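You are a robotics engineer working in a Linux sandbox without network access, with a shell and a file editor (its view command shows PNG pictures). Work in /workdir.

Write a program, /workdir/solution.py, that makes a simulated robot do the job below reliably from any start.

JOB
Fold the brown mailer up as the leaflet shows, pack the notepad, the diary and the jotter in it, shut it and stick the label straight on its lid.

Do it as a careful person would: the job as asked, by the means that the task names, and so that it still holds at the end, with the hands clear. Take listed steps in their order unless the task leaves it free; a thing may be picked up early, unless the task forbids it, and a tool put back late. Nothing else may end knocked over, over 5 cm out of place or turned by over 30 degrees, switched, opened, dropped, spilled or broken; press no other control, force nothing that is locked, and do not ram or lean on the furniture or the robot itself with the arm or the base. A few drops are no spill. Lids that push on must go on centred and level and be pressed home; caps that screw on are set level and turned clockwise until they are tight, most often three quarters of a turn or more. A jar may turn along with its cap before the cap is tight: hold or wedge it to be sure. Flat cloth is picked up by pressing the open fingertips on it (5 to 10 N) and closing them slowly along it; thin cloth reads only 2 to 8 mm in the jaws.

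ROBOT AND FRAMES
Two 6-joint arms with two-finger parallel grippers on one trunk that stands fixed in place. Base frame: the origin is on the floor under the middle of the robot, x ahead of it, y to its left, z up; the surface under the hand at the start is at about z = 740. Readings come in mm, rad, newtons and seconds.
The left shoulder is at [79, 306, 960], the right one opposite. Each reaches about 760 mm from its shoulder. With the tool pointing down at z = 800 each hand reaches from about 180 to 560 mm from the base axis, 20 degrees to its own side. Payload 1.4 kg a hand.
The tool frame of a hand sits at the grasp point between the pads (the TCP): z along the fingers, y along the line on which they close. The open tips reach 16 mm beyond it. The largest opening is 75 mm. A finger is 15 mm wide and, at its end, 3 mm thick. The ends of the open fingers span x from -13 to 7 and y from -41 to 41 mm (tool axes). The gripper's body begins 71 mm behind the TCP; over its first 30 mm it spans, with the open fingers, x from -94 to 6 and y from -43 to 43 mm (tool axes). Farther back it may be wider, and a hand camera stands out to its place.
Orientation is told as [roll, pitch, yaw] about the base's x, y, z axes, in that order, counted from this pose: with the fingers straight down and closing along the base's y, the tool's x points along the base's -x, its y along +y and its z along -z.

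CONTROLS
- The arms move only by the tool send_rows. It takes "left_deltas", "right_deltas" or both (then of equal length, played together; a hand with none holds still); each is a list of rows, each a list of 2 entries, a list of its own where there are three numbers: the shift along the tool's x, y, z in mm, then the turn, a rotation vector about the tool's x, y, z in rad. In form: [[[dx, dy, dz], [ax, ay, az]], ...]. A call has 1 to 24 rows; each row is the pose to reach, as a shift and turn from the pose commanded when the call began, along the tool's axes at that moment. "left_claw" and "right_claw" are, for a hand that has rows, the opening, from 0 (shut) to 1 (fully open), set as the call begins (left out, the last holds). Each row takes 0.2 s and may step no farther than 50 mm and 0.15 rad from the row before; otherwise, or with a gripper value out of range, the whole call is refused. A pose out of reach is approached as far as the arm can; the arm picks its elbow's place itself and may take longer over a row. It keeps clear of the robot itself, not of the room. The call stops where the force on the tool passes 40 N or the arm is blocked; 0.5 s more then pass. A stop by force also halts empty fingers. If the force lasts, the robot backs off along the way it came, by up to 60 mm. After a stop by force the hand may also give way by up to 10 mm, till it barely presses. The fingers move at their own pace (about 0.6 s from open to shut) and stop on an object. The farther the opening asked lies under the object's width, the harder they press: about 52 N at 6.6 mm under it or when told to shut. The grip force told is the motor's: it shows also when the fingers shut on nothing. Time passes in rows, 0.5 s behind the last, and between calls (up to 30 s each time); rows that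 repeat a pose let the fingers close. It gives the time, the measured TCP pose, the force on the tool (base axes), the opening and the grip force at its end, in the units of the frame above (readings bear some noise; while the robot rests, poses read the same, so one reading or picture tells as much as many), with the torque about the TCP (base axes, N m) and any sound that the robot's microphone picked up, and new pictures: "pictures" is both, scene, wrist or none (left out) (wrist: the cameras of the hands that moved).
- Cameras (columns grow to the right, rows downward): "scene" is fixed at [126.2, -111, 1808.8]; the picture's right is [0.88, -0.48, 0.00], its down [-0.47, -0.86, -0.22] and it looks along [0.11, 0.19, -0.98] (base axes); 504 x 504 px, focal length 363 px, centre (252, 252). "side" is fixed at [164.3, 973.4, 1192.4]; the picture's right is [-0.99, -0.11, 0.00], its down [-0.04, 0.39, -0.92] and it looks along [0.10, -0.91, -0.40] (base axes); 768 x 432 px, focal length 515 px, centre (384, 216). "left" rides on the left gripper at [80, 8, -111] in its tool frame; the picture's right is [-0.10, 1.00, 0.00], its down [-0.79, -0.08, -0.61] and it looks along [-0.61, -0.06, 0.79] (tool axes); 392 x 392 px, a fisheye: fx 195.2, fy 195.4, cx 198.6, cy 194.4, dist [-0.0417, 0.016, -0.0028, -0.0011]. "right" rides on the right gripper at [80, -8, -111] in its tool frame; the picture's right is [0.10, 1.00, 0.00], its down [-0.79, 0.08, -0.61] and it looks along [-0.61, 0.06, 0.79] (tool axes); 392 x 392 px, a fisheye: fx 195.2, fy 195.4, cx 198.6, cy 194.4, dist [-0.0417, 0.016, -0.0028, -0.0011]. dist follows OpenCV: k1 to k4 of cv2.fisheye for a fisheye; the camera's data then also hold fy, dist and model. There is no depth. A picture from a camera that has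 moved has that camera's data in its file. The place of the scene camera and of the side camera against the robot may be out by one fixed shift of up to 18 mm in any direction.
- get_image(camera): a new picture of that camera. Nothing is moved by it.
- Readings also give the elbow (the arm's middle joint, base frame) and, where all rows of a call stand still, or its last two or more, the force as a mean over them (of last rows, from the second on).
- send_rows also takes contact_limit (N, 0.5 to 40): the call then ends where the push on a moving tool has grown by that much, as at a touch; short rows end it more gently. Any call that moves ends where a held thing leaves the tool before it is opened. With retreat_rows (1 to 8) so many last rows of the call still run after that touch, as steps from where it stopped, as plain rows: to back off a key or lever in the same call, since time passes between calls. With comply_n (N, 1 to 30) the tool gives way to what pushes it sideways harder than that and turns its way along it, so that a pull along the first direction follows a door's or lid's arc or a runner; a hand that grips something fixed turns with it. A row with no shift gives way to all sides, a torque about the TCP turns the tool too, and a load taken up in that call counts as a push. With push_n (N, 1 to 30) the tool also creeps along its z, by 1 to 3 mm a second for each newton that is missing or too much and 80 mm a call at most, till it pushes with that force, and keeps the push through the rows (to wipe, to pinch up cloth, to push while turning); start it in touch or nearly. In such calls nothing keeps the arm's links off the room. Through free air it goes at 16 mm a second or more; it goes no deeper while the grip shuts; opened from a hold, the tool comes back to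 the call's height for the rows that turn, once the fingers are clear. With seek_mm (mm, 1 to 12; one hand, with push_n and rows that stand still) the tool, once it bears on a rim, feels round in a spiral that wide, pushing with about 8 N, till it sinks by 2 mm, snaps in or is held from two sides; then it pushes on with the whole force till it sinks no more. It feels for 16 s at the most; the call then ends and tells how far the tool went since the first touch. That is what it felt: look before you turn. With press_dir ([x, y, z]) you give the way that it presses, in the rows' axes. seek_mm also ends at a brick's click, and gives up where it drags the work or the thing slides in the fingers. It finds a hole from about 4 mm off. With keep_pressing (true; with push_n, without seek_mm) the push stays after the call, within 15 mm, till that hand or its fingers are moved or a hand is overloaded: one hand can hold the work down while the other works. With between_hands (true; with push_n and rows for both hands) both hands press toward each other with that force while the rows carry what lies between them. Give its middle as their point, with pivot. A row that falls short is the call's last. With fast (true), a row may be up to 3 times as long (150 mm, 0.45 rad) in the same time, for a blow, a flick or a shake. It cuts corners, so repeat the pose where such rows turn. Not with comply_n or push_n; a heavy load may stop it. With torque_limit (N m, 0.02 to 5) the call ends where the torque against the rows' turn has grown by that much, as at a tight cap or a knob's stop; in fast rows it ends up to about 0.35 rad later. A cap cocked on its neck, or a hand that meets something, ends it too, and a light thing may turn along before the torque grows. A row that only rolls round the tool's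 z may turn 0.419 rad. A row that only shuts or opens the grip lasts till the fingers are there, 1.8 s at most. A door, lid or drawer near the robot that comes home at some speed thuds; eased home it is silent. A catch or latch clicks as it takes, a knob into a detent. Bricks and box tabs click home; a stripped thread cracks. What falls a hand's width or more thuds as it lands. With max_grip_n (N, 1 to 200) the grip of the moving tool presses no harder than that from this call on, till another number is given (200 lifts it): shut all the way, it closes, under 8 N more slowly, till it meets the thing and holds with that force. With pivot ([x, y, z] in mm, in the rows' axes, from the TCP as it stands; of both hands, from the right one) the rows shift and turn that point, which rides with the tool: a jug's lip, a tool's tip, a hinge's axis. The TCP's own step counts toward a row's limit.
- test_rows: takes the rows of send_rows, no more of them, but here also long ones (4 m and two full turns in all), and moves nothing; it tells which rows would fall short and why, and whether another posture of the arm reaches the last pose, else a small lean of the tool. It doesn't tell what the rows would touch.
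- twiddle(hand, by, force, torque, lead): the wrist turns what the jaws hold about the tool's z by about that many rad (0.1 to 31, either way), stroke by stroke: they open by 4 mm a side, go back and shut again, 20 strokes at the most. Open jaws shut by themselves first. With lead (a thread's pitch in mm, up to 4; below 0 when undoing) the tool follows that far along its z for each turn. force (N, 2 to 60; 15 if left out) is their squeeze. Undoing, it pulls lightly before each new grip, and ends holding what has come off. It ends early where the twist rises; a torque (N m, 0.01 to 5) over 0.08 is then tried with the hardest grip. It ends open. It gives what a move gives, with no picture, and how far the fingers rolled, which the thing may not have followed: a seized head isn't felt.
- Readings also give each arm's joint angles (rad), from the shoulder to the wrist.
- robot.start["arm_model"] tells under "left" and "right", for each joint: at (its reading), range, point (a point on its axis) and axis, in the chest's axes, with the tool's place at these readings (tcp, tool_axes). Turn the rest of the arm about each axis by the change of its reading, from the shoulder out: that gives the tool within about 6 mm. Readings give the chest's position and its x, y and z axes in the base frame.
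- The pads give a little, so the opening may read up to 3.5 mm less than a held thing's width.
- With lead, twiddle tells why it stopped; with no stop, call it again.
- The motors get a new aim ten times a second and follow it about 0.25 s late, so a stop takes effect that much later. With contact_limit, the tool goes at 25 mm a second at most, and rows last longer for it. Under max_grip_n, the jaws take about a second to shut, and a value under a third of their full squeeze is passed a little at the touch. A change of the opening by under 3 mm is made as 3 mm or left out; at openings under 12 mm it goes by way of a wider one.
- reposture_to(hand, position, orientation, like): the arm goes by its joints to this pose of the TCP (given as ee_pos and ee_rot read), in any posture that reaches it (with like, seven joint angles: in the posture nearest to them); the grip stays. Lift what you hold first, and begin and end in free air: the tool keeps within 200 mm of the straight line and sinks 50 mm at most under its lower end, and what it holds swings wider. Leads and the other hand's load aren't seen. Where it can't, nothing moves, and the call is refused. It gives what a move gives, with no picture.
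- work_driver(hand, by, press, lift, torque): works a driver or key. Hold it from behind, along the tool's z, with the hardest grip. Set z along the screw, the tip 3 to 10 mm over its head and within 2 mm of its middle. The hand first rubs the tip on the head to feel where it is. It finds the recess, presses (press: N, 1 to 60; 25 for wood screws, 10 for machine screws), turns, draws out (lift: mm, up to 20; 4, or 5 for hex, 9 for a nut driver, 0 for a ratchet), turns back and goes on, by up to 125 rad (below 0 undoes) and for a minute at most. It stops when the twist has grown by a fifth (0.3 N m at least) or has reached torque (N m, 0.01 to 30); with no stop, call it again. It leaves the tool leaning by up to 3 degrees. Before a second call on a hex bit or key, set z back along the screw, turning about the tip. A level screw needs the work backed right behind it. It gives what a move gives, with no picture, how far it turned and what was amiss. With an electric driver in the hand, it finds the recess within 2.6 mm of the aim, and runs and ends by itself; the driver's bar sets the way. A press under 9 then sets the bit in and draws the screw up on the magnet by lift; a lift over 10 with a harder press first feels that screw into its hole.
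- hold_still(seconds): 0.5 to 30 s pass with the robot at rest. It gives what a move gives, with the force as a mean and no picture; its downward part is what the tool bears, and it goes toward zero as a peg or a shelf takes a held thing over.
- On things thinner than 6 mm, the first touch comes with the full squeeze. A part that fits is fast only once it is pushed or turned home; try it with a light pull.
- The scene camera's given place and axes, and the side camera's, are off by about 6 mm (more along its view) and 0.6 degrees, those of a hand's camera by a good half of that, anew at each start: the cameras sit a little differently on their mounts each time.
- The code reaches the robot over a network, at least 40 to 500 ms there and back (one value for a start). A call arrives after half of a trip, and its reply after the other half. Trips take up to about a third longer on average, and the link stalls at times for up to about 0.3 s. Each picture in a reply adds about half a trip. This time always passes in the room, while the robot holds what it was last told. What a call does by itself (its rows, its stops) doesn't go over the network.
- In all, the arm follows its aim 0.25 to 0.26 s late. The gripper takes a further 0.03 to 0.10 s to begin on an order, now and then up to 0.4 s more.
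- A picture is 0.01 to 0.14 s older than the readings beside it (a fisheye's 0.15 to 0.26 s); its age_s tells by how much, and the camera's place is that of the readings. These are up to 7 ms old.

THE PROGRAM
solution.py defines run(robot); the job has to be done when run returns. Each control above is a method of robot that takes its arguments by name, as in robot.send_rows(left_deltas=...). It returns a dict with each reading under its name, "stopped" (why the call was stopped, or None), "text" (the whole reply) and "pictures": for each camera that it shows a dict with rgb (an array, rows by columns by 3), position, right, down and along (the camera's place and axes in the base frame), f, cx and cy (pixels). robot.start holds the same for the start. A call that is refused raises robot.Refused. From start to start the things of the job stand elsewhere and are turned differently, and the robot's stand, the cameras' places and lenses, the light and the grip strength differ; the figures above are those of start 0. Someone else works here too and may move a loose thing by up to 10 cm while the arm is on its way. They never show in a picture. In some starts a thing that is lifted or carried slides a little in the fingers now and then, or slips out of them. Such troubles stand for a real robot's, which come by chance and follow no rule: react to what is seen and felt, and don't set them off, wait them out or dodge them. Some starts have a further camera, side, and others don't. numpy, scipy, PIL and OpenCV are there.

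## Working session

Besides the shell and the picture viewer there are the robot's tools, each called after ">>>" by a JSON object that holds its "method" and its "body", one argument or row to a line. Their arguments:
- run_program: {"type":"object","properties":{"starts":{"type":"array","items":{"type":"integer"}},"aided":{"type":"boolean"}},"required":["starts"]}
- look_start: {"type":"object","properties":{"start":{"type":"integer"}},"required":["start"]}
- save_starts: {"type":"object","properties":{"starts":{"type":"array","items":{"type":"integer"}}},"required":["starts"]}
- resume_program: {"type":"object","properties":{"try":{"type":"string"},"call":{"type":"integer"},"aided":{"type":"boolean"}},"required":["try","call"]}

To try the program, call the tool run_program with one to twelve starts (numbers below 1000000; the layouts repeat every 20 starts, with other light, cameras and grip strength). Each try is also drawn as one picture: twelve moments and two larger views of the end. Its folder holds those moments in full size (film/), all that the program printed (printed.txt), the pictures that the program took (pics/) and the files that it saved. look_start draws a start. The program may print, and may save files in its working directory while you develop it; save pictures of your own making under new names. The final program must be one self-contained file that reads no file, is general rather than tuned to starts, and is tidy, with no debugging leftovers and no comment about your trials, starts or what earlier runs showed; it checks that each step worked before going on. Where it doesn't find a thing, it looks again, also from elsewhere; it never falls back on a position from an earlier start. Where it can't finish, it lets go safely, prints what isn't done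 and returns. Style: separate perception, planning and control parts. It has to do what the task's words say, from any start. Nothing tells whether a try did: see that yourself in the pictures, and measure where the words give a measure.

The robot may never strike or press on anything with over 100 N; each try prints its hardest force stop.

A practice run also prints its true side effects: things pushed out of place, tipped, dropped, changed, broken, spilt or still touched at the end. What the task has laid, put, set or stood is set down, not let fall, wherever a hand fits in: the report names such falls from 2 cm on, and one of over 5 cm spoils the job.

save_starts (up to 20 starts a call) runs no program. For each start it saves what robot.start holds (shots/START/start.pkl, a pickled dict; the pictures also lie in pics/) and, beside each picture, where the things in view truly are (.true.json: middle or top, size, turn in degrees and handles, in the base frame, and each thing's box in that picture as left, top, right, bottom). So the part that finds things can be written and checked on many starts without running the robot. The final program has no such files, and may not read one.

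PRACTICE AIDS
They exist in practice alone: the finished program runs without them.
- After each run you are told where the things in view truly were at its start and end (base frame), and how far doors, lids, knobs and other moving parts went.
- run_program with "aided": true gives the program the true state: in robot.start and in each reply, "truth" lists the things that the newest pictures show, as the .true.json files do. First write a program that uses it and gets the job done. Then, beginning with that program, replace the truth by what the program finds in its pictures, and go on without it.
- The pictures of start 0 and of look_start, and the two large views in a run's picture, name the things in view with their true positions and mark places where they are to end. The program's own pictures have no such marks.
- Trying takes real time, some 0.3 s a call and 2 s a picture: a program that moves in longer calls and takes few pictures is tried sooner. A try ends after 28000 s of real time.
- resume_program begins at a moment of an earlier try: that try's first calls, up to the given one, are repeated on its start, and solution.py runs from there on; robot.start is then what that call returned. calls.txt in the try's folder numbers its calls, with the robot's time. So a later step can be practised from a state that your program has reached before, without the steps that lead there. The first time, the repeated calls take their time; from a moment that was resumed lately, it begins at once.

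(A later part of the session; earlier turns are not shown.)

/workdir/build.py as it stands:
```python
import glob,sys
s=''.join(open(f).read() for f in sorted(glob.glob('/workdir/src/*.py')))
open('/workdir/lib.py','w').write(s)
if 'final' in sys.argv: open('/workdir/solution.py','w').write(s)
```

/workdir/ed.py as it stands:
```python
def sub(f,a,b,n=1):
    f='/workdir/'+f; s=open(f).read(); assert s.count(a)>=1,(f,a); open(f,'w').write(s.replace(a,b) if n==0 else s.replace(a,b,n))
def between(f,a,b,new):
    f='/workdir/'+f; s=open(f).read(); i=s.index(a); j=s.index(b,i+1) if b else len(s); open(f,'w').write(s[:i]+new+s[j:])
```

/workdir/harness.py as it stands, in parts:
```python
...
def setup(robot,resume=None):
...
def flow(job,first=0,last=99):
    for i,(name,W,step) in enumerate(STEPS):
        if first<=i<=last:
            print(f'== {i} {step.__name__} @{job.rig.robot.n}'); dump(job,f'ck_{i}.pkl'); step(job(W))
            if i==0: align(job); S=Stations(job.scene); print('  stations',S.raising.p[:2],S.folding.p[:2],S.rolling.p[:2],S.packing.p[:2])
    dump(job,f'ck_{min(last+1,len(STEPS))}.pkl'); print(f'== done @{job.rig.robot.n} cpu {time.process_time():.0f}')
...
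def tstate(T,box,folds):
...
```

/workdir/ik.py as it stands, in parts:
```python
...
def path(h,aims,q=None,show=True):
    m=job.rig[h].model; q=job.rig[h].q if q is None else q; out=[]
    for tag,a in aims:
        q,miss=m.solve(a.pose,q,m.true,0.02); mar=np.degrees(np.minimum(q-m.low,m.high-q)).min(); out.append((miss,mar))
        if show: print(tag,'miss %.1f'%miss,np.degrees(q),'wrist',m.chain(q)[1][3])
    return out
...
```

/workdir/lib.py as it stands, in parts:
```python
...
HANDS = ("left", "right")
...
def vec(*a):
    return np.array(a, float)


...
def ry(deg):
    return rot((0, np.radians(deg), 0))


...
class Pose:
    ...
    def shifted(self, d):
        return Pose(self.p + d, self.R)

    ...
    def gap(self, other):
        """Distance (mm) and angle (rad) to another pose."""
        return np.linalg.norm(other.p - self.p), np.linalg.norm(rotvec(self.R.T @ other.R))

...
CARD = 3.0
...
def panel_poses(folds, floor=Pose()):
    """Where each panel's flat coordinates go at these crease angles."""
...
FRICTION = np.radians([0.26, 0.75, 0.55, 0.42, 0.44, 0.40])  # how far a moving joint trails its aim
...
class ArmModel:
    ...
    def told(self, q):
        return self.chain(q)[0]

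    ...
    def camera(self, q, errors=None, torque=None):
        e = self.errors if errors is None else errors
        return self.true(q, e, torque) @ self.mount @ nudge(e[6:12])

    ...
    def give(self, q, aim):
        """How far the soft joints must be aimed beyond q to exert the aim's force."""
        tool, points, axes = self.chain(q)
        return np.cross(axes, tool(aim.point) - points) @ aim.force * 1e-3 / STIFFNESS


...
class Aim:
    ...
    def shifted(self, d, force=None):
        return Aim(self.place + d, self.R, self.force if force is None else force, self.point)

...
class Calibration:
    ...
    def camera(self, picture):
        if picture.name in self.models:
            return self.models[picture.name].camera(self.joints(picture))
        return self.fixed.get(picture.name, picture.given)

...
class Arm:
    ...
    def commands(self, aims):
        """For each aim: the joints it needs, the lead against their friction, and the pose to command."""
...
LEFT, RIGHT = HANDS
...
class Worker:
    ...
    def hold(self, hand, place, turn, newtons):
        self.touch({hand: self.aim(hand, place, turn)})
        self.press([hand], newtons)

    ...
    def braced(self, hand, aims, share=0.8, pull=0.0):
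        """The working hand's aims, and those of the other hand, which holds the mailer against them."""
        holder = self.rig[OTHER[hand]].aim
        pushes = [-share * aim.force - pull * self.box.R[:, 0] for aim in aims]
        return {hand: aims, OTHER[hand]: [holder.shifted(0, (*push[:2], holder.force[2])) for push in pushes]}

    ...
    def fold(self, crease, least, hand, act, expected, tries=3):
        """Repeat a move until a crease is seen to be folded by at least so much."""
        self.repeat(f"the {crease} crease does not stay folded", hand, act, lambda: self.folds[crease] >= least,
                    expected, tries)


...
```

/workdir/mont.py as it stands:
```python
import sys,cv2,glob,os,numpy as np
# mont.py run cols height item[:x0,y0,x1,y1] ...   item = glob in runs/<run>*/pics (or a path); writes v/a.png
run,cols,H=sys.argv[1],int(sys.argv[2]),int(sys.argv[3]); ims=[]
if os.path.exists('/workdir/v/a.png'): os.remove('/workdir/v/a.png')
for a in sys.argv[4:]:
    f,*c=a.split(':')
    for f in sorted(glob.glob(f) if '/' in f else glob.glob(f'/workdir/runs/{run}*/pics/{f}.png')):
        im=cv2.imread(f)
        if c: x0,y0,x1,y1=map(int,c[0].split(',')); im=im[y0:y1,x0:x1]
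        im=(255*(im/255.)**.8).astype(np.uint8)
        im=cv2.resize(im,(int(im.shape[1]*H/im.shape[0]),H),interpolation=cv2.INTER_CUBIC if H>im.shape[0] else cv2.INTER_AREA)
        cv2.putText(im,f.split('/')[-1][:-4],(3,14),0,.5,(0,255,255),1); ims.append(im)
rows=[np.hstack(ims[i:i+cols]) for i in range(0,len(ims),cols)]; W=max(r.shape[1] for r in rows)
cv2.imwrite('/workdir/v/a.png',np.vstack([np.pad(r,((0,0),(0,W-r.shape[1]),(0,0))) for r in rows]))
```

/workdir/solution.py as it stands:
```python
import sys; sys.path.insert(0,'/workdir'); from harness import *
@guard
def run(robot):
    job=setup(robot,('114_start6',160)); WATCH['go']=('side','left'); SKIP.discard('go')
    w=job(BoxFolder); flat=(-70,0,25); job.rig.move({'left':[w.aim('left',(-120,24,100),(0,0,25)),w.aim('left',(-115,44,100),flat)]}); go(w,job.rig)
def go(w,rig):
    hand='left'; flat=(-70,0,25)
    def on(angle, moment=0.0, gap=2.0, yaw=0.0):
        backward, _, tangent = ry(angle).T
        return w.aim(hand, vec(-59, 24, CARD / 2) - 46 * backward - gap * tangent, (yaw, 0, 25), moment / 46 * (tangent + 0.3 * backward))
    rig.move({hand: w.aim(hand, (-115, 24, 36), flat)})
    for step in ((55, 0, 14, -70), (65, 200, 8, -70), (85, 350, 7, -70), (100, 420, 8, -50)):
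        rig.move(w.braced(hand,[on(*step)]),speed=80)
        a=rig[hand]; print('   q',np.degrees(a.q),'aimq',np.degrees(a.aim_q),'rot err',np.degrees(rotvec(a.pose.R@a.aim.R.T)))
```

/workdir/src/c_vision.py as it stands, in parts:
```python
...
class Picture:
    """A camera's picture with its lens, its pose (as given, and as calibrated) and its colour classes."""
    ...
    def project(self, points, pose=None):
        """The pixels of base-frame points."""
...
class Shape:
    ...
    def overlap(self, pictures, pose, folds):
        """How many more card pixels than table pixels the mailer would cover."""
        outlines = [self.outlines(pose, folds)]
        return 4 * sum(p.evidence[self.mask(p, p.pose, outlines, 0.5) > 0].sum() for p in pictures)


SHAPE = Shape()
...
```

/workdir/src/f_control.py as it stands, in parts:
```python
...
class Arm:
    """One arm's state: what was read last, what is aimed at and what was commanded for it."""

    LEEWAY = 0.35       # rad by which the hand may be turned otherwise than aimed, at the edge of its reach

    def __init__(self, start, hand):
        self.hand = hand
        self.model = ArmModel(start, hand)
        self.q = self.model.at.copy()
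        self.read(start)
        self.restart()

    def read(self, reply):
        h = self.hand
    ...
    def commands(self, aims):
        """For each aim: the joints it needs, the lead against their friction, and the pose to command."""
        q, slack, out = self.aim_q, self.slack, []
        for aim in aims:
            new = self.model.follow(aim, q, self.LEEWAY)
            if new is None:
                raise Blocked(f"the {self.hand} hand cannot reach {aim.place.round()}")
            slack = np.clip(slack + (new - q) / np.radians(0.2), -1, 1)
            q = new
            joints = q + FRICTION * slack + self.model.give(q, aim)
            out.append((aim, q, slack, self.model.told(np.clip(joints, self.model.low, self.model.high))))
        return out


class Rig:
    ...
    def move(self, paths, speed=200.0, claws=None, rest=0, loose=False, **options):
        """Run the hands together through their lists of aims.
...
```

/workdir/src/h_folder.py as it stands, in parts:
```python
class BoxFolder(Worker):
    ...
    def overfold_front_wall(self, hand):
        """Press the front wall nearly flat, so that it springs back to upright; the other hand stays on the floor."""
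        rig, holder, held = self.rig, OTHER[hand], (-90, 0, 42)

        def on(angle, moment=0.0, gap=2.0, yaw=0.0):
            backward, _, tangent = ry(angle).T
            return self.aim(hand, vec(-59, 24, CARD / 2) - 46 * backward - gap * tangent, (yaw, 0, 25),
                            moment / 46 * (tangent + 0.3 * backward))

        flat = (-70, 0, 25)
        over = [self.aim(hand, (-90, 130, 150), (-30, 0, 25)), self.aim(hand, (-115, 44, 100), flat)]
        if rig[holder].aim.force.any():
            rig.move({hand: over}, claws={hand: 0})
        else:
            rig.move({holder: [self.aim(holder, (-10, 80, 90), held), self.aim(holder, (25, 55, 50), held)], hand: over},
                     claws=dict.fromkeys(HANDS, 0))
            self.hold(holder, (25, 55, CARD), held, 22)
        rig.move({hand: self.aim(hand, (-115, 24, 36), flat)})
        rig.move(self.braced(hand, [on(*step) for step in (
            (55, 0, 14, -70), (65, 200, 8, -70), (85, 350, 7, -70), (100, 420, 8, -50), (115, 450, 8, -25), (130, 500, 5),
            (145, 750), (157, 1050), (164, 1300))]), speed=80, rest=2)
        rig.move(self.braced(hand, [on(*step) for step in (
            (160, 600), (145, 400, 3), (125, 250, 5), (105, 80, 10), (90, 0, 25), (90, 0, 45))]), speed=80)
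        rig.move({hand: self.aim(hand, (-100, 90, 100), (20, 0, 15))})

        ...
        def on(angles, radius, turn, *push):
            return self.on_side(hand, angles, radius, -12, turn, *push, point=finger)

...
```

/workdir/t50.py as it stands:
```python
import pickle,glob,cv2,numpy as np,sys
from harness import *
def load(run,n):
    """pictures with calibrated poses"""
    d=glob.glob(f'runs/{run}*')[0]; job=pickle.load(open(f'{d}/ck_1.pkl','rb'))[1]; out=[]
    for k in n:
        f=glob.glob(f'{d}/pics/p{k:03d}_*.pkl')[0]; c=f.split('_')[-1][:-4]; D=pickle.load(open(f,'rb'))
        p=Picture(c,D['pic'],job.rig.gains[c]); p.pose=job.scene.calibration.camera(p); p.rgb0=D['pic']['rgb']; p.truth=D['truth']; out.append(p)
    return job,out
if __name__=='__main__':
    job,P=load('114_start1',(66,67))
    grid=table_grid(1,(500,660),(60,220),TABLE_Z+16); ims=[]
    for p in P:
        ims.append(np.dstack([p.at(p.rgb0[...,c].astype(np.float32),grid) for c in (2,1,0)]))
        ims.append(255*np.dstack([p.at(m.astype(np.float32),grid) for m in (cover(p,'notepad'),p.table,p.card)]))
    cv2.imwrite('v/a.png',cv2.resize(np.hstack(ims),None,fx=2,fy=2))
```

View /workdir/v/a.png

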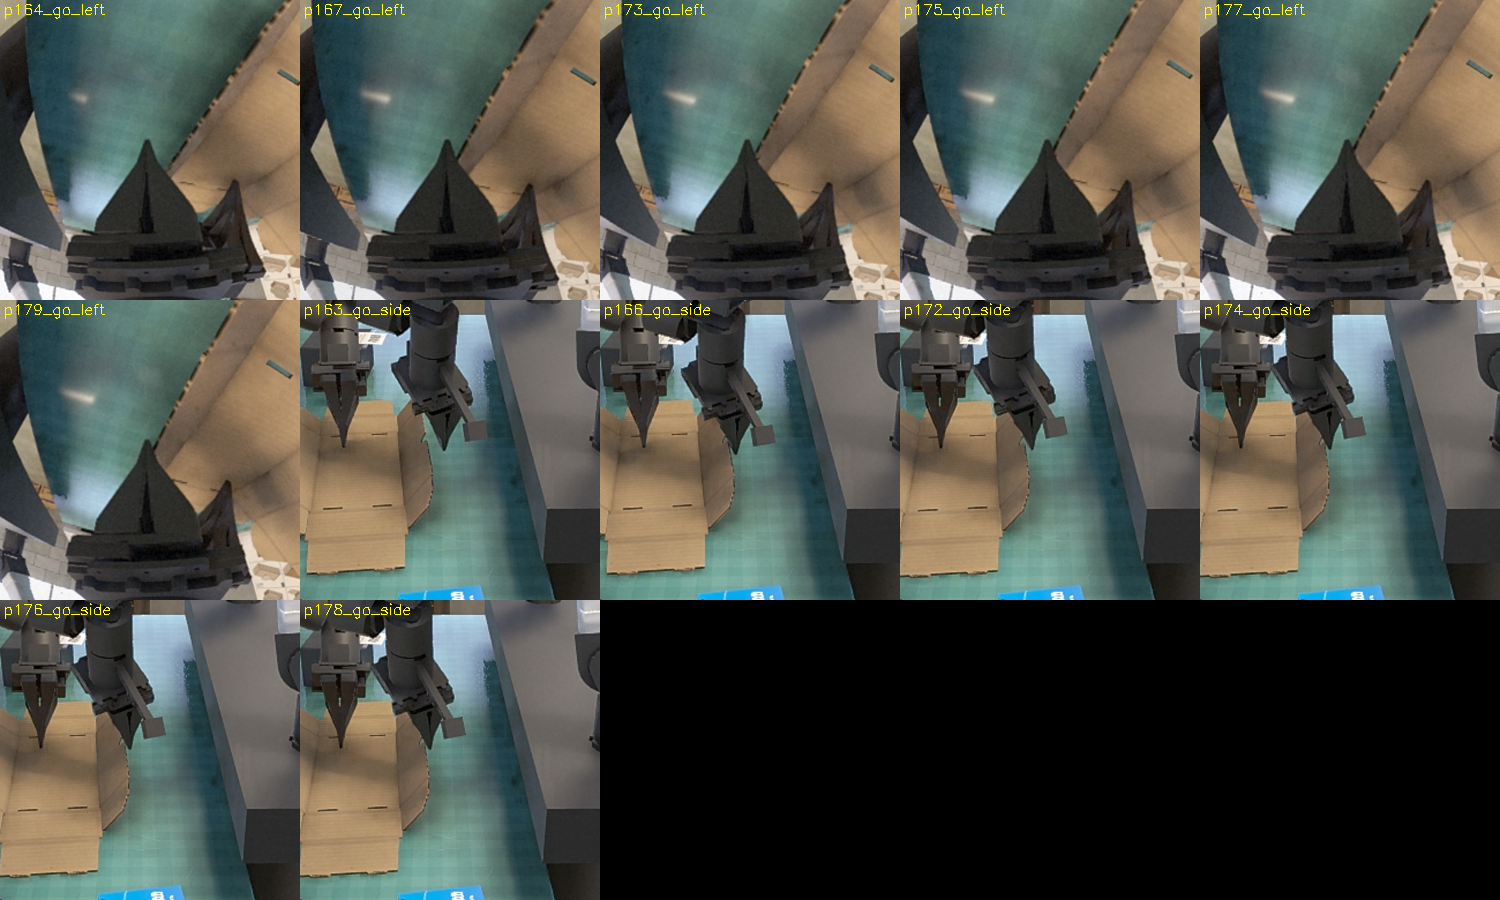

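```bash
cd /workdir && cat > t54.py <<'E'
from harness import *
np.set_printoptions(precision=2,suppress=True)
rows=[]
for f in glob.glob('runs/114_start[0356]/ck/*.pkl'):
    n,job=pickle.load(open(f,'rb'))
    for h in HANDS:
        a=job.rig[h]; s,t=a.reading.gap(a.command)
        if s>40: rows.append((s,t,np.abs(a.model.give(a.aim_q,a.aim)).max(),f[5:],h,a.aim.force))
rows.sort(key=lambda r:-r[0])
for r in rows[:6]: print(np.round(r[:3],2),*r[3:])
rows.sort(key=lambda r:-r[2]); print()
for r in rows[:4]: print(np.round(r[:3],2),*r[3:])
n,job=pickle.load(open('runs/114_start6/ck/160.pkl','rb')); a=job.rig['right']
for F in ((0,0,-22),(-3.3,0,-22),(3.3,0,-22)):
    aim=a.aim.shifted(0,F); c=a.commands([aim])[0][3]; print(F,a.reading.gap(c),a.model.give(a.aim_q,aim),c.p)
E
python3 t54.py; grep -h "arm was blocked" runs/*/log.txt | cut -c1-140 | sed -E 's/^ *\[[0-9]+\] //' | sort | uniq -c | sort -rn | head
```

```text
[123.74   0.37   0.15] 114_start0/ck/154.pkl right [  0.   0. -22.]
[123.56   0.37   0.2 ] 114_start3/ck/90.pkl right [  0.   0. -22.]
[123.35   0.37   0.15] 114_start0/ck/165.pkl right [  0.   0. -22.]
[123.27   0.37   0.15] 114_start0/ck/157.pkl right [  0.   0. -22.]
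[123.27   0.37   0.15] 114_start0/ck/161.pkl right [  0.   0. -22.]
[123.27   0.36   0.15] 114_start0/ck/155.pkl right [  0.   0. -22.]

[87.6   0.32  0.26] 114_start0/ck/252.pkl left [ -5.12   0.47 -22.  ]
[87.55  0.32  0.26] 114_start0/ck/253.pkl left [ -5.12   0.47 -22.  ]
[87.55  0.32  0.26] 114_start0/ck/251.pkl left [ -5.12   0.47 -22.  ]
[87.33  0.32  0.26] 114_start0/ck/254.pkl left [ -5.12   0.47 -22.  ]
(0, 0, -22) (np.float64(114.20854273328193), np.float64(0.3288119536000997)) [ 0.    0.14  0.08  0.12  0.13 -0.01] [352.21   3.5  671.34]
(-3.3, 0, -22) (np.float64(129.59194199238948), np.float64(0.39198662227289954)) [0.02 0.14 0.09 0.17 0.09 0.  ] [328.74   0.21 669.88]
(3.3, 0, -22) (np.float64(101.2017482108554), np.float64(0.2785212316295941)) [-0.02  0.13  0.06  0.07  0.17 -0.02] [376.07   6.21 674.29]
      2 go: stopped in row 4 (right hand): the arm was blocked (hand on something outside); the commanded pose is now the measured one
      2 go: stopped in row 2 (right hand): the arm was blocked (hand on something outside); the commanded pose is now the measured one
      2    BLOCKED stopped in row 6 (right hand): the arm was blocked (arm near the robot catch_front_wall/raise_front_wall
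      1 stopped in row 9 (left hand): the arm was blocked (hand on something outside); the commanded pose is now the measured one
      1 stopped in row 4 (right hand): the arm was blocked; the commanded pose is now the measured one
      1 stopped in row 14 (right hand): the arm was blocked (hand on something outside); the commanded pose is now the measured one
      1 left hand out of reach, approached as far as the arm can: row 12 (row 12: the arm would meet the robot's body; short by 5.0 mm and 
      1 go: stopped in row 4 (right hand): the arm was blocked; the commanded pose is now the measured one
      1 EXC Blocked stopped in row 9 (left hand): the arm was blocked (hand on something outside); the commanded pose is now the measured one [('run
      1 EXC Blocked stopped in row 4 (right hand): the arm was blocked; the commanded pose is now the measured one [('run', 12), ('move', 648), ('_s
```

```bash
cd /workdir && python3 - <<'E'
from ed import *
sub('src/f_control.py','''            joints = q + FRICTION * slack + self.model.give(q, aim)
''','''            give = self.model.give(q, aim)
            lead = self.model.told(q).gap(self.model.told(q + give))[0]
            joints = q + FRICTION * slack + give * min(1.0, self.LEAD / (lead + 1e-6))
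''')
sub('src/f_control.py','''at the edge of its reach
''','''at the edge of its reach
    LEAD = 108.0        # mm by which the command may lie beyond the hand; with more, the arm counts as blocked
''')
between('src/h_folder.py','        def on(angle, moment=0.0, gap=2.0, yaw=0.0):','        rig.move(self.braced(hand, [on(*step) for step in (\n            (160, 600)','''        def on(angle, moment=0.0, gap=2.0, turn=(0, 0, 25)):
            backward, _, tangent = ry(angle).T
            return self.aim(hand, vec(-59, 24, CARD / 2) - 46 * backward - gap * tangent, turn,
                            moment / 46 * (tangent + 0.3 * backward))

        under = (-85, 25, 25)
        over = [self.aim(hand, (-80, 130, 150), (-45, 10, 25)), self.aim(hand, (-112, 44, 100), under)]
        if rig[holder].aim.force.any():
            rig.move({hand: over}, claws={hand: 0})
        else:
            rig.move({holder: [self.aim(holder, (-10, 80, 90), held), self.aim(holder, (25, 55, 50), held)], hand: over},
                     claws=dict.fromkeys(HANDS, 0))
            self.hold(holder, (25, 55, CARD), held, 22)
        rig.move({hand: self.aim(hand, (-112, 24, 32), under)})
        rig.move(self.braced(hand, [on(*step) for step in (
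            (48, 0, 12, under), (60, 200, 5, under), (80, 350, 5, (-85, 20, 25)), (98, 420, 7, (-60, 10, 25)),
            (115, 450, 8, (-25, 0, 25)), (130, 500, 5), (145, 750), (157, 1050), (164, 1300))]), speed=80, rest=2)
''')
E
python3 build.py; cat > solution.py <<'E'
import sys; sys.path.insert(0,'/workdir'); from harness import *
@guard
def run(robot):
    job=setup(robot,('114_start6',155)); w=job(BoxFolder)
    w.fold("front", 80, LEFT, lambda: w.overfold_front_wall(LEFT), {"front": 90, "left front ear": -41, "right front ear": -41})
    flow(job,5,7)
E
```

```text
(no output)
```

>>> {"method": "resume_program", "body": {
  "try": "runs/114_start6",
  "call": 155,
  "aided": true
}}

```text
start 6: the program ran to its end; ended at 277 s after 34 calls; force stops 0; side effects: order box is still touched; picture: runs/120_start6/film.png
truly, at the start (base frame, mm): brown mailer middle [308.0, 43.0, 741.0], turned -94.0 degrees; notepad middle [228.0, 411.0, 748.0], turned -172.0 degrees; brown mailer inside top [312.0, 43.0, 743.0], turned -94.0 degrees; diary middle [419.0, 458.0, 748.0], turned -47.0 degrees; jotter middle [546.0, 340.0, 748.0], turned 119.0 degrees; label middle [406.0, -203.0, 815.0], turned -95.0 degrees; brown mailer front wall middle [221.0, 48.0, 741.0], turned to 0.0 degrees (shut 90.0, open 0.0); brown mailer left inner wall middle [321.0, 244.0, 741.0], turned to 0.0 degrees (shut 90.0, open 0.0); brown mailer left wall top middle [319.0, 212.0, 741.0], turned to 0.0 degrees (shut 90.0, open 0.0); brown mailer right front ear middle [213.0, -82.0, 741.0], turned to -0.0 degrees (shut 90.0, open 0.0); brown mailer right outer wall middle [299.0, -94.0, 741.0], turned to 0.0 degrees (shut 90.0, open 0.0); brown mailer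 back wall middle [396.0, 37.0, 741.0], turned to -0.0 degrees (shut 90.0, open 0.0); brown mailer left outer wall middle [317.0, 180.0, 741.0], turned to 0.0 degrees (shut 90.0, open 0.0); brown mailer right wall top middle [297.0, -127.0, 741.0], turned to 0.0 degrees (shut 90.0, open 0.0); brown mailer left front ear middle [230.0, 179.0, 741.0], turned to -0.0 degrees (shut 90.0, open 0.0); brown mailer left back ear middle [403.0, 168.0, 741.0], turned to 0.0 degrees (shut 90.0, open 0.0)
truly, at the end (base frame, mm): brown mailer middle [378.0, 149.0, 741.0], turned -85.0 degrees; notepad middle [264.0, 453.0, 748.0], turned -172.0 degrees; brown mailer inside top [382.0, 149.0, 743.0], turned -85.0 degrees; diary middle [419.0, 458.0, 748.0], turned -47.0 degrees; jotter middle [517.0, 497.0, 748.0], turned 120.0 degrees; label middle [406.0, -203.0, 815.0], turned -95.0 degrees; brown mailer right outer wall middle [389.0, 12.0, 742.0], turned to 0.2 degrees (shut 90.0, open 0.0); brown mailer right back ear middle [469.0, 25.0, 759.0], turned to 0.1 degrees (shut 90.0, open 0.0); brown mailer back wall middle [459.0, 156.0, 760.0], turned to 39.5 degrees (shut 90.0, open 0.0); brown mailer right wall top middle [392.0, -20.0, 742.0], turned to -0.0 degrees (shut 90.0, open 0.0); brown mailer left front ear middle [292.0, 274.0, 763.0], turned to 0.0 degrees (shut 90.0, open 0.0); brown mailer right front ear middle [313.0, 12.0, 763.0], turned to 0.1 degrees (shut 90.0, open 0.0); brown mailer front wall middle [302.0, 143.0, 764.0], turned to 51.9 degrees (shut 90.0, open 0.0); brown mailer right inner wall middle [394.0, -52.0, 742.0], turned to -0.0 degrees (shut 90.0, open 0.0); brown mailer right lid wing middle [536.0, 43.0, 816.0], turned to 0.2 degrees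 (shut 90.0, open 0.0); brown mailer lid middle [526.0, 161.0, 815.0], turned to 0.0 degrees (shut 90.0, open 0.0)
truly, parts that move: brown mailer front wall turns from 90 (shut) to 0 (open) degrees: 0 at the start, 0 to 51.9 on the way, 51.9 at the end; brown mailer left inner wall turns from 90 (shut) to 0 (open) degrees: 0 at the start, 0 to 0 on the way, -0 at the end; brown mailer left wall top turns from 90 (shut) to 0 (open) degrees: 0 at the start, 0 to 0 on the way, -0 at the end; brown mailer right front ear turns from 90 (shut) to 0 (open) degrees: -0 at the start, -0 to 0.1 on the way, 0.1 at the end; brown mailer right outer wall turns from 90 (shut) to 0 (open) degrees: 0 at the start, 0 to 0.3 on the way, 0.2 at the end; brown mailer back wall turns from 90 (shut) to 0 (open) degrees: -0 at the start, -0 to 39.8 on the way, 39.5 at the end; brown mailer left outer wall turns from 90 (shut) to 0 (open) degrees: 0 at the start, 0 to 0.5 on the way, 0.2 at the end; brown mailer right wall top turns from 90 (shut) to 0 (open) degrees: 0 at the start, 0 to 0 on the way, -0 at the end
```

```bash
cd /workdir && ./lg 120 40 | cut -c1-190; cat dry.py | head -70
```

```text
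#### 120_start6
resumed at 155 off 0.3
 [167] loc (389,151,5) THINKS Lfe=76
 [176] loc (390,151,5) THINKS Lfe=72 m0.33
 [185] loc (390,151,5) THINKS Lfe=76
EXC Failed the front crease does not stay folded []
 [185] at exc l [-102 90 103] e[-2 0 3] F[-1 -1 -3] w0 | r [24 -62 0] e[-0 -4 -4] F[1 0 17] w0
 [189] exc (390,151,5)
END
"""offline dry run: ideal world, real planning + kinematics"""
import sys,pickle,inspect,time,tl,lib
from lib import *
np.set_printoptions(precision=0,suppress=True,linewidth=200)
SURV=pickle.load(open('surveys.pkl','rb'))
class Flat:
    def __init__(s,y0): s.y0=y0
    def room(s,p): return np.minimum(np.minimum(660-p[...,0],s.y0+540-p[...,1]),p[...,0]-200)
class FRobot:
    def __init__(s,st): s.start=st
LOG=[]
def names(): return [f.function for f in inspect.stack(0)[2:] if f.function not in('move','grip','<lambda>','repeat','fold','attempt','travel','touch','hold','press','lift_off','one','<module>','<genexpr>','<listcomp>')]
def send(rig,plan,claws,options):
    plan=rig._split_long_rows(plan); nm=names(); rig.calls=getattr(rig,'calls',0)+1+len(next(iter(plan.values())))//25
    for h,rows in plan.items():
        a=rig[h]
        if h in claws: a.width=56 if claws[h]==0 and nm[0]=='fetch' else claws[h]
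        for r in rows: LOG.append((nm,h,r,a.width,dict(rig.scene.books),rig.scene.box))
        a.aim,a.aim_q,a.slack,a.command=rows[-1]; a.q=a.aim_q
    if nm[0]=='lock_side': rig.clicks+=1
Rig._send=send
def locate(s,expected=None): s.folds={**s.folds,**(expected or {})}; s.rig.looks+=1
Scene.locate=locate; Scene.look=lambda s,*c:[None]
Worker.pinches=lambda s,h,n=1:True
def psight(s,b,p=None):
    if not p: s.look_at(LEFT,s.scene.books[b].p)
    return True
Packer.sight=psight
def packed(s,b,l):
    s.rig.move({LEFT: s.in_box(0, -25, 215, 130)}); s.scene.books[b]=Pose((9999,0,0)); return True
Packer.lies_packed=packed
Labeller.sight=lambda s:s.look_at(RIGHT,s.scene.label.p)
Labeller.held_label=lambda s,hold:Pose()
Labeller.check=lambda s:None
_rep=Worker.repeat
def rep(s,what,hand,act,done,expected=None,tries=3): act(); s.scene.locate(expected)
Worker.repeat=rep
def world(k,jit=None):
    T=tl.truth(k); st=tl.start(k); rig=Rig(FRobot(st)); sc=Scene(rig); rig.scene=sc; rig.looks=0
    sc.box=tl.mpose(T); sc.label=Pose(T['label']['centre'],rz(T['label']['yaw']+90)); sc.label.p[2]=815
    sc.books={b:Pose((*T[b]['centre'][:2],756),rz(T[b]['yaw'])) for b in BOOKS}
    sc.table=SURV[k][3] if k in SURV else Flat(sc.box.p[1])
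    w=Worker(rig,sc)
    for h in HANDS: w.step_aside(h)
    return rig,sc
def one(k,verbose=False,only=None):
    LOG.clear(); rig,sc=world(k); S=Stations(sc); f=lambda P:f'({P.p[0]:.0f},{P.p[1]:.0f})'; b0=dict(sc.books); t0=time.time()
    out=[f'{k}: A{f(S.raising)} B{f(S.folding)} R{f(S.rolling)} P{f(S.packing)}']
    for name,W,step in STEPS[1:]:
        if only and step.__name__ not in only: continue
        try: step(W(rig,sc))
        except Failed as e:
            import traceback; out.append(f'FAIL {[t.name for t in traceback.extract_tb(e.__traceback__)][1:4]} {e}')
            for h in HANDS: rig[h].q=rig[h].model.at.copy(); rig[h].aim_q=rig[h].q.copy(); rig[h].aim=Aim(rig[h].tip(),rig[h].pose.R); rig[h].command=rig[h].model.told(rig[h].q)
        if step.__name__=='make_room': out.append('slid '+' '.join(f'{b[0]}{f(b0[b])}>{f(sc.books[b])}' for b in BOOKS if sc.books[b] is not b0[b]))
    out.append(f'end{f(sc.box)}/{sc.box.yaw:.0f}')
    F=Block(sc.feeder,FEEDER); bad={}
    def note(k,v): bad[k]=min(bad.get(k,99),v)
    for nm,h,(aim,q,sl,cmd),w,books,box in LOG:
        m=rig[h].model; TP=m.true(q); P=TP(DENSE(w)); n=nm[0]+h[0].upper()
        if (d:=np.degrees(TP.gap(aim.pose)[1]))>3: note(n+':dev',-d)
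        if h==RIGHT and nm[0]!='take' and (d:=F.distance(P).min())<8: note(n+':feeder',d)
        if h==LEFT and nm[0] not in('fetch','stow','slide','slide_one') and (d:=min(book_block(b).distance(P).min() for b in books.values()))<5: note(n+':book',d)
        c=cmd((85,8*SIDE[h],-118))
        if 778<c[2]<866 and c[0]<186 and abs(c[1])<470: note(n+':camx',c[0]-181)
        if (d:=ROBOT_PLATE.distance(P).min())<4: note(n+':plate',d)
        j=q+m.give(q,aim); mar=np.degrees(np.minimum(j-m.low,m.high-j))
        if mar.min()<0: note(n+f':J{mar.argmin()+1}',mar.min())
        low=P[P[:,2]<860]
        if len(low) and (d:=sc.table.room(low[low[:,0]>560]-np.outer(low[low[:,0]>560,2]-740,(0.25,0,0))).min(initial=99))<0 and h==RIGHT and nm[0] in('fold_ear','raise_side','lock_side') and k in SURV: note(n+':leaf',d)
```

```bash
cd /workdir && cat > solution.py <<'E'
import sys; sys.path.insert(0,'/workdir'); from harness import *
@guard
def run(robot):
    job=setup(robot,('114_start6',160)); WATCH['go']=('side',); SKIP.discard('go')
    w=job(BoxFolder); under=(-85,25,25); job.rig.move({'left':[w.aim('left',(-120,24,100),(0,0,25)),w.aim('left',(-112,44,100),under)]}); go(w,job.rig)
def go(w,rig):
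    hand='left'; under=(-85,25,25)
    def on(angle, moment=0.0, gap=2.0, turn=(0, 0, 25)):
        backward, _, tangent = ry(angle).T
        return w.aim(hand, vec(-59, 24, CARD / 2) - 46 * backward - gap * tangent, turn, moment / 46 * (tangent + 0.3 * backward))
    rig.move({hand: w.aim(hand, (-112, 24, 32), under)})
    for step in ((48, 0, 12, under), (60, 200, 5, under), (70, 280, 5, under), (80, 350, 5, (-85, 20, 25)), (98, 420, 7, (-60, 10, 25)),(115, 450, 8, (-25, 0, 25))):
        rig.move(w.braced(hand,[on(*step)]),speed=80)
E
```

```text
(no output)
```

>>> {"method": "resume_program", "body": {
  "try": "runs/114_start6",
  "call": 160,
  "aided": true
}}

```text
start 6: the program ran to its end; ended at 238 s after 15 calls; force stops 0; side effects: order box is still touched; picture: runs/121_start6/film.png
truly, at the start (base frame, mm): brown mailer middle [308.0, 43.0, 741.0], turned -94.0 degrees; notepad middle [228.0, 411.0, 748.0], turned -172.0 degrees; brown mailer inside top [312.0, 43.0, 743.0], turned -94.0 degrees; diary middle [419.0, 458.0, 748.0], turned -47.0 degrees; jotter middle [546.0, 340.0, 748.0], turned 119.0 degrees; label middle [406.0, -203.0, 815.0], turned -95.0 degrees; brown mailer front wall middle [221.0, 48.0, 741.0], turned to 0.0 degrees (shut 90.0, open 0.0); brown mailer left inner wall middle [321.0, 244.0, 741.0], turned to 0.0 degrees (shut 90.0, open 0.0); brown mailer left wall top middle [319.0, 212.0, 741.0], turned to 0.0 degrees (shut 90.0, open 0.0); brown mailer right front ear middle [213.0, -82.0, 741.0], turned to -0.0 degrees (shut 90.0, open 0.0); brown mailer right outer wall middle [299.0, -94.0, 741.0], turned to 0.0 degrees (shut 90.0, open 0.0); brown mailer back wall middle [396.0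, 37.0, 741.0], turned to -0.0 degrees (shut 90.0, open 0.0); brown mailer left outer wall middle [317.0, 180.0, 741.0], turned to 0.0 degrees (shut 90.0, open 0.0); brown mailer right wall top middle [297.0, -127.0, 741.0], turned to 0.0 degrees (shut 90.0, open 0.0); brown mailer left front ear middle [230.0, 179.0, 741.0], turned to -0.0 degrees (shut 90.0, open 0.0); brown mailer left back ear middle [403.0, 168.0, 741.0], turned to 0.0 degrees (shut 90.0, open 0.0)
truly, at the end (base frame, mm): brown mailer middle [377.0, 148.0, 741.0], turned -85.0 degrees; notepad middle [264.0, 453.0, 748.0], turned -172.0 degrees; brown mailer inside top [381.0, 148.0, 743.0], turned -85.0 degrees; diary middle [419.0, 458.0, 748.0], turned -47.0 degrees; jotter middle [517.0, 497.0, 748.0], turned 120.0 degrees; label middle [406.0, -203.0, 815.0], turned -95.0 degrees; brown mailer right outer wall middle [389.0, 11.0, 742.0], turned to 0.2 degrees (shut 90.0, open 0.0); brown mailer right back ear middle [469.0, 25.0, 759.0], turned to 0.1 degrees (shut 90.0, open 0.0); brown mailer back wall middle [458.0, 155.0, 760.0], turned to 39.7 degrees (shut 90.0, open 0.0); brown mailer front wall middle [300.0, 141.0, 764.0], turned to 50.9 degrees (shut 90.0, open 0.0); brown mailer right wall top middle [392.0, -21.0, 742.0], turned to -0.0 degrees (shut 90.0, open 0.0); brown mailer right front ear middle [313.0, 11.0, 763.0], turned to 0.1 degrees (shut 90.0, open 0.0); brown mailer left outer wall middle [365.0, 285.0, 742.0], turned to 0.4 degrees (shut 90.0, open 0.0); brown mailer left front ear middle [289.0, 272.0, 763.0], turned to 0.0 degrees (shut 90.0, open 0.0); brown mailer left back ear middle [445.0, 286.0, 759.0], turned to 0.3 degrees (shut 90.0, open 0.0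); brown mailer right inner wall middle [395.0, -53.0, 742.0], turned to -0.0 degrees (shut 90.0, open 0.0)
truly, parts that move: brown mailer front wall turns from 90 (shut) to 0 (open) degrees: 0 at the start, 0 to 87.1 on the way, 50.9 at the end; brown mailer left inner wall turns from 90 (shut) to 0 (open) degrees: 0 at the start, 0 to 0 on the way, 0 at the end; brown mailer left wall top turns from 90 (shut) to 0 (open) degrees: 0 at the start, 0 to 0 on the way, 0 at the end; brown mailer right front ear turns from 90 (shut) to 0 (open) degrees: -0 at the start, -0 to 0.1 on the way, 0.1 at the end; brown mailer right outer wall turns from 90 (shut) to 0 (open) degrees: 0 at the start, 0 to 0.3 on the way, 0.2 at the end; brown mailer back wall turns from 90 (shut) to 0 (open) degrees: -0 at the start, -0 to 39.7 on the way, 39.7 at the end; brown mailer left outer wall turns from 90 (shut) to 0 (open) degrees: 0 at the start, 0 to 0.5 on the way, 0.4 at the end; brown mailer right wall top turns from 90 (shut) to 0 (open) degrees: 0 at the start, 0 to 0 on the way, -0 at the end
```

```bash
cd /workdir && ./lg 121 30 | cut -c1-170 | sed -E 's/\| r .*//'; python3 mont.py 121 7 260 'p*go_side:310,150,470,340'
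```

```text
#### 121_start6
resumed at 160 off 0.4
 [162] go l [-114 26 33] e[-2 2 1] F[2 -1 1] w0 
 [163] go (388,150,6)
 [164] go l [-102 26 29] e[-3 2 1] F[-1 -1 3] w0 
 [165] go (388,150,6)
 [166] go l [-77 25 48] e[9 1 9] F[0 -0 -3] w0 
 [167] go (388,150,6) front=71
 [168] go l [-62 21 59] e[17 -3 16] F[-3 -0 -4] w0 
 [169] go (388,150,6) front=87
 [170] go l [-27 14 78] e[45 -10 32] F[-5 1 1] w0 
 [171] go (388,150,5) front=51
 [172] go l [-5 21 68] e[55 -3 20] F[-5 1 0] w0 
 [173] go (388,150,5)
 [174] go l [5 28 47] e[52 4 1] F[-2 0 2] w0 
 [175] go (388,150,6)
END
```

View /workdir/v/a.png

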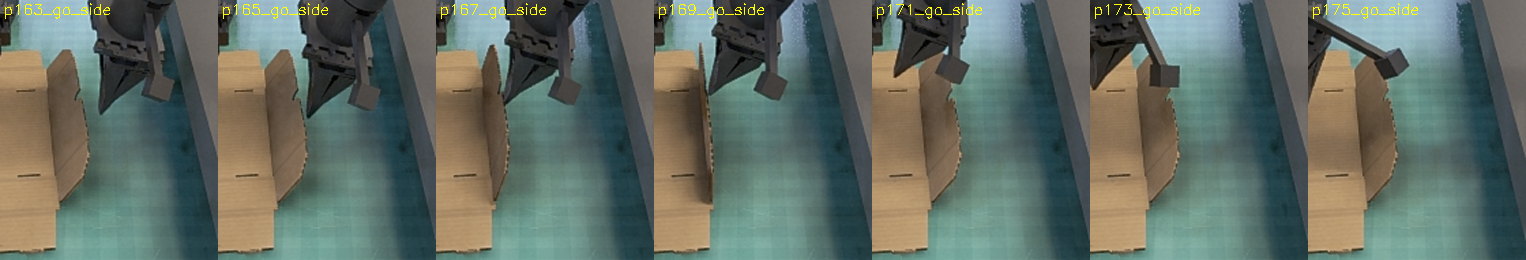

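```bash
cd /workdir && python3 - <<'E'
from ed import *
sub('src/h_folder.py','''            return self.aim(hand, vec(-59, 24, CARD / 2) - 46 * backward - gap * tangent, turn,
                            moment / 46 * (tangent + 0.3 * backward))
''','''            radius = np.interp(angle, (110, 145), (40, 46))
            return self.aim(hand, vec(-59, 24, CARD / 2) - radius * backward - gap * tangent, turn,
                            moment / radius * (tangent + 0.3 * backward))
''')
sub('src/h_folder.py','''            (48, 0, 12, under), (60, 200, 5, under), (80, 350, 5, (-85, 20, 25)), (98, 420, 7, (-60, 10, 25)),
            (115, 450, 8, (-25, 0, 25)), (130, 500, 5), (145, 750), (157, 1050), (164, 1300))]), speed=80, rest=2)''','''            (48, 0, 14, under), (62, 50, 6, under), (80, 200, 5, (-85, 20, 25)), (98, 340, 6, (-60, 10, 25)),
            (115, 400, 7, (-25, 0, 25)), (130, 460, 5), (145, 750), (157, 1050), (164, 1300))]), speed=80, rest=2)''')
sub('src/h_folder.py','rig.move({hand: self.aim(hand, (-112, 24, 32), under)})','rig.move({hand: self.aim(hand, (-112, 24, 26), under)})')
E
python3 build.py; cat > solution.py <<'E'
import sys; sys.path.insert(0,'/workdir'); from harness import *
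@guard
def run(robot):
    job=setup(robot,('114_start6',155)); w=job(BoxFolder)
    w.fold("front", 80, LEFT, lambda: w.overfold_front_wall(LEFT), {"front": 90, "left front ear": -41, "right front ear": -41})
    flow(job,5,7)
E
```

```text
(no output)
```

>>> {"method": "resume_program", "body": {
  "try": "runs/114_start6",
  "call": 155,
  "aided": true
}}

```text
start 6: the program ran to its end; ended at 406 s after 126 calls; force stops 0; side effects: none; picture: runs/122_start6/film.png
truly, at the start (base frame, mm): brown mailer middle [308.0, 43.0, 741.0], turned -94.0 degrees; notepad middle [228.0, 411.0, 748.0], turned -172.0 degrees; brown mailer inside top [312.0, 43.0, 743.0], turned -94.0 degrees; diary middle [419.0, 458.0, 748.0], turned -47.0 degrees; jotter middle [546.0, 340.0, 748.0], turned 119.0 degrees; label middle [406.0, -203.0, 815.0], turned -95.0 degrees; brown mailer front wall middle [221.0, 48.0, 741.0], turned to 0.0 degrees (shut 90.0, open 0.0); brown mailer left inner wall middle [321.0, 244.0, 741.0], turned to 0.0 degrees (shut 90.0, open 0.0); brown mailer left wall top middle [319.0, 212.0, 741.0], turned to 0.0 degrees (shut 90.0, open 0.0); brown mailer right front ear middle [213.0, -82.0, 741.0], turned to -0.0 degrees (shut 90.0, open 0.0); brown mailer right outer wall middle [299.0, -94.0, 741.0], turned to 0.0 degrees (shut 90.0, open 0.0); brown mailer back wall middle [396.0, 37.0, 741.0], turned to -0.0 degrees (shut 90.0, open 0.0); brown mailer left outer wall middle [317.0, 180.0, 741.0], turned to 0.0 degrees (shut 90.0, open 0.0); brown mailer right wall top middle [297.0, -127.0, 741.0], turned to 0.0 degrees (shut 90.0, open 0.0); brown mailer left front ear middle [230.0, 179.0, 741.0], turned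 to -0.0 degrees (shut 90.0, open 0.0); brown mailer left back ear middle [403.0, 168.0, 741.0], turned to 0.0 degrees (shut 90.0, open 0.0)
truly, at the end (base frame, mm): brown mailer middle [354.0, 26.0, 741.0], turned -91.0 degrees; notepad middle [264.0, 453.0, 748.0], turned -172.0 degrees; brown mailer inside top [358.0, 26.0, 743.0], turned -91.0 degrees; diary middle [419.0, 458.0, 748.0], turned -47.0 degrees; jotter middle [517.0, 497.0, 748.0], turned 120.0 degrees; label middle [406.0, -203.0, 815.0], turned -95.0 degrees; brown mailer left wall top middle [357.0, 131.0, 800.0], turned to 80.3 degrees (shut 90.0, open 0.0); brown mailer left lid wing middle [416.0, 143.0, 858.0], turned to 7.2 degrees (shut 90.0, open 0.0); brown mailer left inner wall middle [356.0, 128.0, 772.0], turned to 98.9 degrees (shut 90.0, open 0.0); brown mailer left outer wall middle [357.0, 135.0, 771.0], turned to 89.5 degrees (shut 90.0, open 0.0); brown mailer left back ear middle [390.0, 131.0, 770.0], turned to 89.5 degrees (shut 90.0, open 0.0); brown mailer left front ear middle [273.0, 143.0, 768.0], turned to -67.0 degrees (shut 90.0, open 0.0); brown mailer lid middle [416.0, 25.0, 857.0], turned to -0.8 degrees (shut 90.0, open 0.0); brown mailer front wall middle [294.0, 28.0, 770.0], turned to 88.1 degrees (shut 90.0, open 0.0); brown mailer back wall middle [414.0, 25.0, 771.0], turned to 88.8 degrees (shut 90.0, open 0.0); brown mailer tuck flap middle [419.0, 25.0, 940.0], turned to 0.0 degrees (shut 90.0, open 0.0)
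truly, parts that move: brown mailer front wall turns from 90 (shut) to 0 (open) degrees: 0 at the start, 0 to 162 on the way, 88.1 at the end; brown mailer left inner wall turns from 90 (shut) to 0 (open) degrees: 0 at the start, 0 to 111.7 on the way, 98.9 at the end; brown mailer left wall top turns from 90 (shut) to 0 (open) degrees: 0 at the start, 0 to 97.8 on the way, 80.3 at the end; brown mailer right front ear turns from 90 (shut) to 0 (open) degrees: -0 at the start, -78.8 to 172 on the way, 89.5 at the end; brown mailer right outer wall turns from 90 (shut) to 0 (open) degrees: 0 at the start, 0 to 90.4 on the way, 89.6 at the end; brown mailer back wall turns from 90 (shut) to 0 (open) degrees: -0 at the start, -0 to 92.3 on the way, 88.8 at the end; brown mailer left outer wall turns from 90 (shut) to 0 (open) degrees: 0 at the start, 0 to 90 on the way, 89.5 at the end; brown mailer right wall top turns from 90 (shut) to 0 (open) degrees: 0 at the start, 0 to 98.2 on the way, 81.1 at the end
```

```bash
cd /workdir && ./lg 122 40 | cut -c1-190
```

```text
#### 122_start6
resumed at 155 off 0.3
 [167] loc (394,153,2) front=82 Lfe=-41 Rfe=-41 THINKS Lfe=72
== 5 fold_ears @167
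 [173] loc fold_ears (394,153,2) THINKS Lfe=79
 [179] loc fold_ears (393,152,2) back=31 Lbe=85
 [186] loc fold_ears (393,152,3) front=88 THINKS Lfe=79
 [191] loc fold_ears (393,152,2) THINKS Lfe=79
 [197] loc fold_ears (393,152,2) Rfe=89 THINKS front=81 Lfe=79
 [203] loc fold_ears (393,153,2) Rbe=89 THINKS Lfe=79
== 6 fold_right_wall @203
 [213] loc fold_right_wall (390,161,3) back=34 THINKS front=84 Lfe=79
 [224] loc fold_right_wall (390,161,3) Ro=38 THINKS Lfe=79
 [232] loc fold_right_wall (385,162,6) back=88 Lw=2 ERR(-2,-3,0) THINKS Lw=16 m0.32
 [237] loc fold_right_wall (384,163,5) THINKS Lw=16
 [244] lock_side/fold_right_wall: heard: click, click
 [251] loc fold_right_wall (384,163,4) Lw=7 lid=-1 Ri=100 Ro=90 Rt=81
== 7 fold_left_wall @251
 [266] lock_side/fold_left_wall: heard: click, click
 [273] loc fold_left_wall (399,33,-2) Lfe=-67 Li=99 Lo=90 Lt=80 THINKS Lfe=90
 [281] loc fold_left_wall (366,28,-1) back=89 Lbe=90 THINKS Lfe=90
== done @281 cpu 15
END
```

```bash
cd /workdir && sed -n '/^class Shape/,/^def card_edges/p' src/c_vision.py | head -80; grep -n "def overlay" -A14 tl.py; cat > t55.py <<'E'
from t50 import *
import tl
def pics(run,n,base):
    d=glob.glob(f'runs/{run}*')[0]; job=pickle.load(open(glob.glob(f'runs/{base}*')[0]+'/ck_1.pkl','rb'))[1]; out=[]; T=[]
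    for k in (n-2,n-1,n):
        f=glob.glob(f'{d}/pics/p{k:03d}_*.pkl')[0]; c=f.split('_')[-1][:-4]; D=pickle.load(open(f,'rb'))
        p=Picture(c,D['pic'],job.rig.gains[c]); p.pose=job.scene.calibration.camera(p); out.append(p); T+=D['truth'] or []
    B,f=tstate(T,job.offset.inv()@D['box'],D['folds']); return out,job.offset@B,f,D
def draw(p,B,f,col=(0,0,255),im=None):
    im=p.rgb[...,::-1].copy() if im is None else im
    P=panel_poses(f,B)
    for n in PANELS:
        o=np.array(PANELS[n][3],float); o=np.concatenate([np.linspace(a,b,8) for a,b in zip(o,np.roll(o,-1,0))])
        cv2.polylines(im,[np.round(p.project(P[n](np.c_[o,np.full(len(o),1.5)]))).astype(np.int32)],True,col,1)
    return im
if __name__=='__main__':
    P,B,f,D=pics('122',167,'114_start6'); ims=[]
    for p in P:
        im=draw(p,B,f); ims.append(cv2.resize(im,(392,392)))
        print(p.name,[(a,round(SHAPE.overlap([p],B,{**f,'left front ear':a}))) for a in (-60,-41,-20,0,40,72,90)])
    ims.append(cv2.resize(np.dstack([0*P[1].card,P[1].table,P[1].card]).astype(np.uint8)*255,(392,392)))
    cv2.imwrite('v/a.png',np.hstack(ims))
E
python3 t55.py
```

```text
class Shape:
    """The mailer's panels and edge samples, placed by a pose and crease angles."""

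    def __init__(self, spacing=5.0):
        self.samples = {name: outline_samples(panel[3], spacing) for name, panel in PANELS.items()}
        self.rims = {}
        for name, panel in PANELS.items():
            corners = np.array(panel[3], float)
            sides = zip(corners, np.roll(corners, -1, 0))
            self.rims[name] = np.vstack([np.linspace(a, b, 1 + int(np.linalg.norm(b - a) / 20), endpoint=False)
                                         for a, b in sides])
        self.cuts = np.cumsum([len(rim) for rim in self.rims.values()])[:-1]

    def edges(self, pose, folds):
        """Edge points on both faces, and the edge's direction there."""
        faces, along = [], []
        for name, place in panel_poses(folds, pose).items():
            points, normals = self.samples[name]
            under = points @ place.R[:, :2].T + place.p
            faces.append(np.stack([under, under + CARD * place.R[:, 2]], 1))
            along.append(normals[:, ::-1] * (-1, 1) @ place.R[:, :2].T)
        return np.concatenate(faces), np.concatenate(along)

    def outlines(self, pose, folds, depth=CARD / 2):
        return np.vstack([self.rims[name] @ place.R[:, :2].T + place((0, 0, depth))
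                          for name, place in panel_poses(folds, pose).items()])

    def mask(self, picture, camera, outlines, scale):
        """The silhouette of outlines, drawn `scale` times finer than the picture."""
        mask = np.zeros((np.array(picture.light.shape) * scale).astype(int), np.uint8)
        for outline in outlines:
            pixels = np.clip((picture.project(outline, camera) + 0.5) * scale - 0.5, -4000, 4000)
            for rim in np.split(np.round(pixels * 8).astype(np.int32), self.cuts):
                cv2.fillPoly(mask, [rim], 1, shift=3)
        return mask

    def overlap(self, pictures, pose, folds):
        """How many more card pixels than table pixels the mailer would cover."""
        outlines = [self.outlines(pose, folds)]
        return 4 * sum(p.evidence[self.mask(p, p.pose, outlines, 0.5) > 0].sum() for p in pictures)


SHAPE = Shape()


def silhouette(picture, camera, pose, folds):
    """Edge samples on the mailer's outline: (index, face), pixel, outward normal in the picture."""
    faces, along = SHAPE.edges(pose, folds)
    pixels = picture.project(faces, camera)
    tangent = picture.project(faces[:, 0] + along, camera) - pixels[:, 0]
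    tangent /= np.linalg.norm(tangent, axis=1, keepdims=True) + 1e-9
    normal = tangent[:, ::-1] * (1, -1)
    mask = SHAPE.mask(picture, camera, [SHAPE.outlines(pose, folds, z) for z in (0, CARD / 2, CARD)], 2)
    found = []
    for sign in (1, -1):
        face = (sign * np.einsum("nfk,nk->nf", pixels, normal)).argmax(1)
        pixel = pixels[np.arange(len(face)), face]
        ok = picture.inside(pixel)
        for reach in (1.5, 3.0):
            probe = np.round((pixel + sign * reach * normal + 0.5) * 2 - 0.5).astype(int)
            probe = np.clip(probe, 0, np.array(mask.shape[::-1]) - 1)
            ok &= mask[probe[:, 1], probe[:, 0]] == 0
        found.append((np.flatnonzero(ok), face[ok], pixel[ok], sign * normal[ok]))
    return [np.concatenate(part) for part in zip(*found)]


def card_edges(picture, pixels, normals, reach):
36:def overlay(pic,cam,pose,folds,k=2,all=False):
37-    import lib
38-    im=cv2.resize(pic.rgb,None,fx=k,fy=k,interpolation=cv2.INTER_CUBIC)
39-    px=pic.project(lib.SHAPE.edges(pose,folds)[0][:,1],cam) if all else lib.silhouette(pic,cam,pose,folds)[2]
40-    for p in px:
41-        if np.abs(p).max()<3000: cv2.circle(im,tuple(np.round((p+.5)*k-.5).astype(int).tolist()),1,(255,0,255),-1)
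42-    return im
scene [(-60, 11314), (-41, 11314), (-20, 11314), (0, 11314), (40, 11314), (72, 11314), (90, 11314)]
left [(-60, 16186), (-41, 16598), (-20, 16299), (0, 16279), (40, 16279), (72, 16279), (90, 16279)]
right [(-60, 67258), (-41, 67258), (-20, 67258), (0, 67358), (40, 67753), (72, 67917), (90, 67939)]
```

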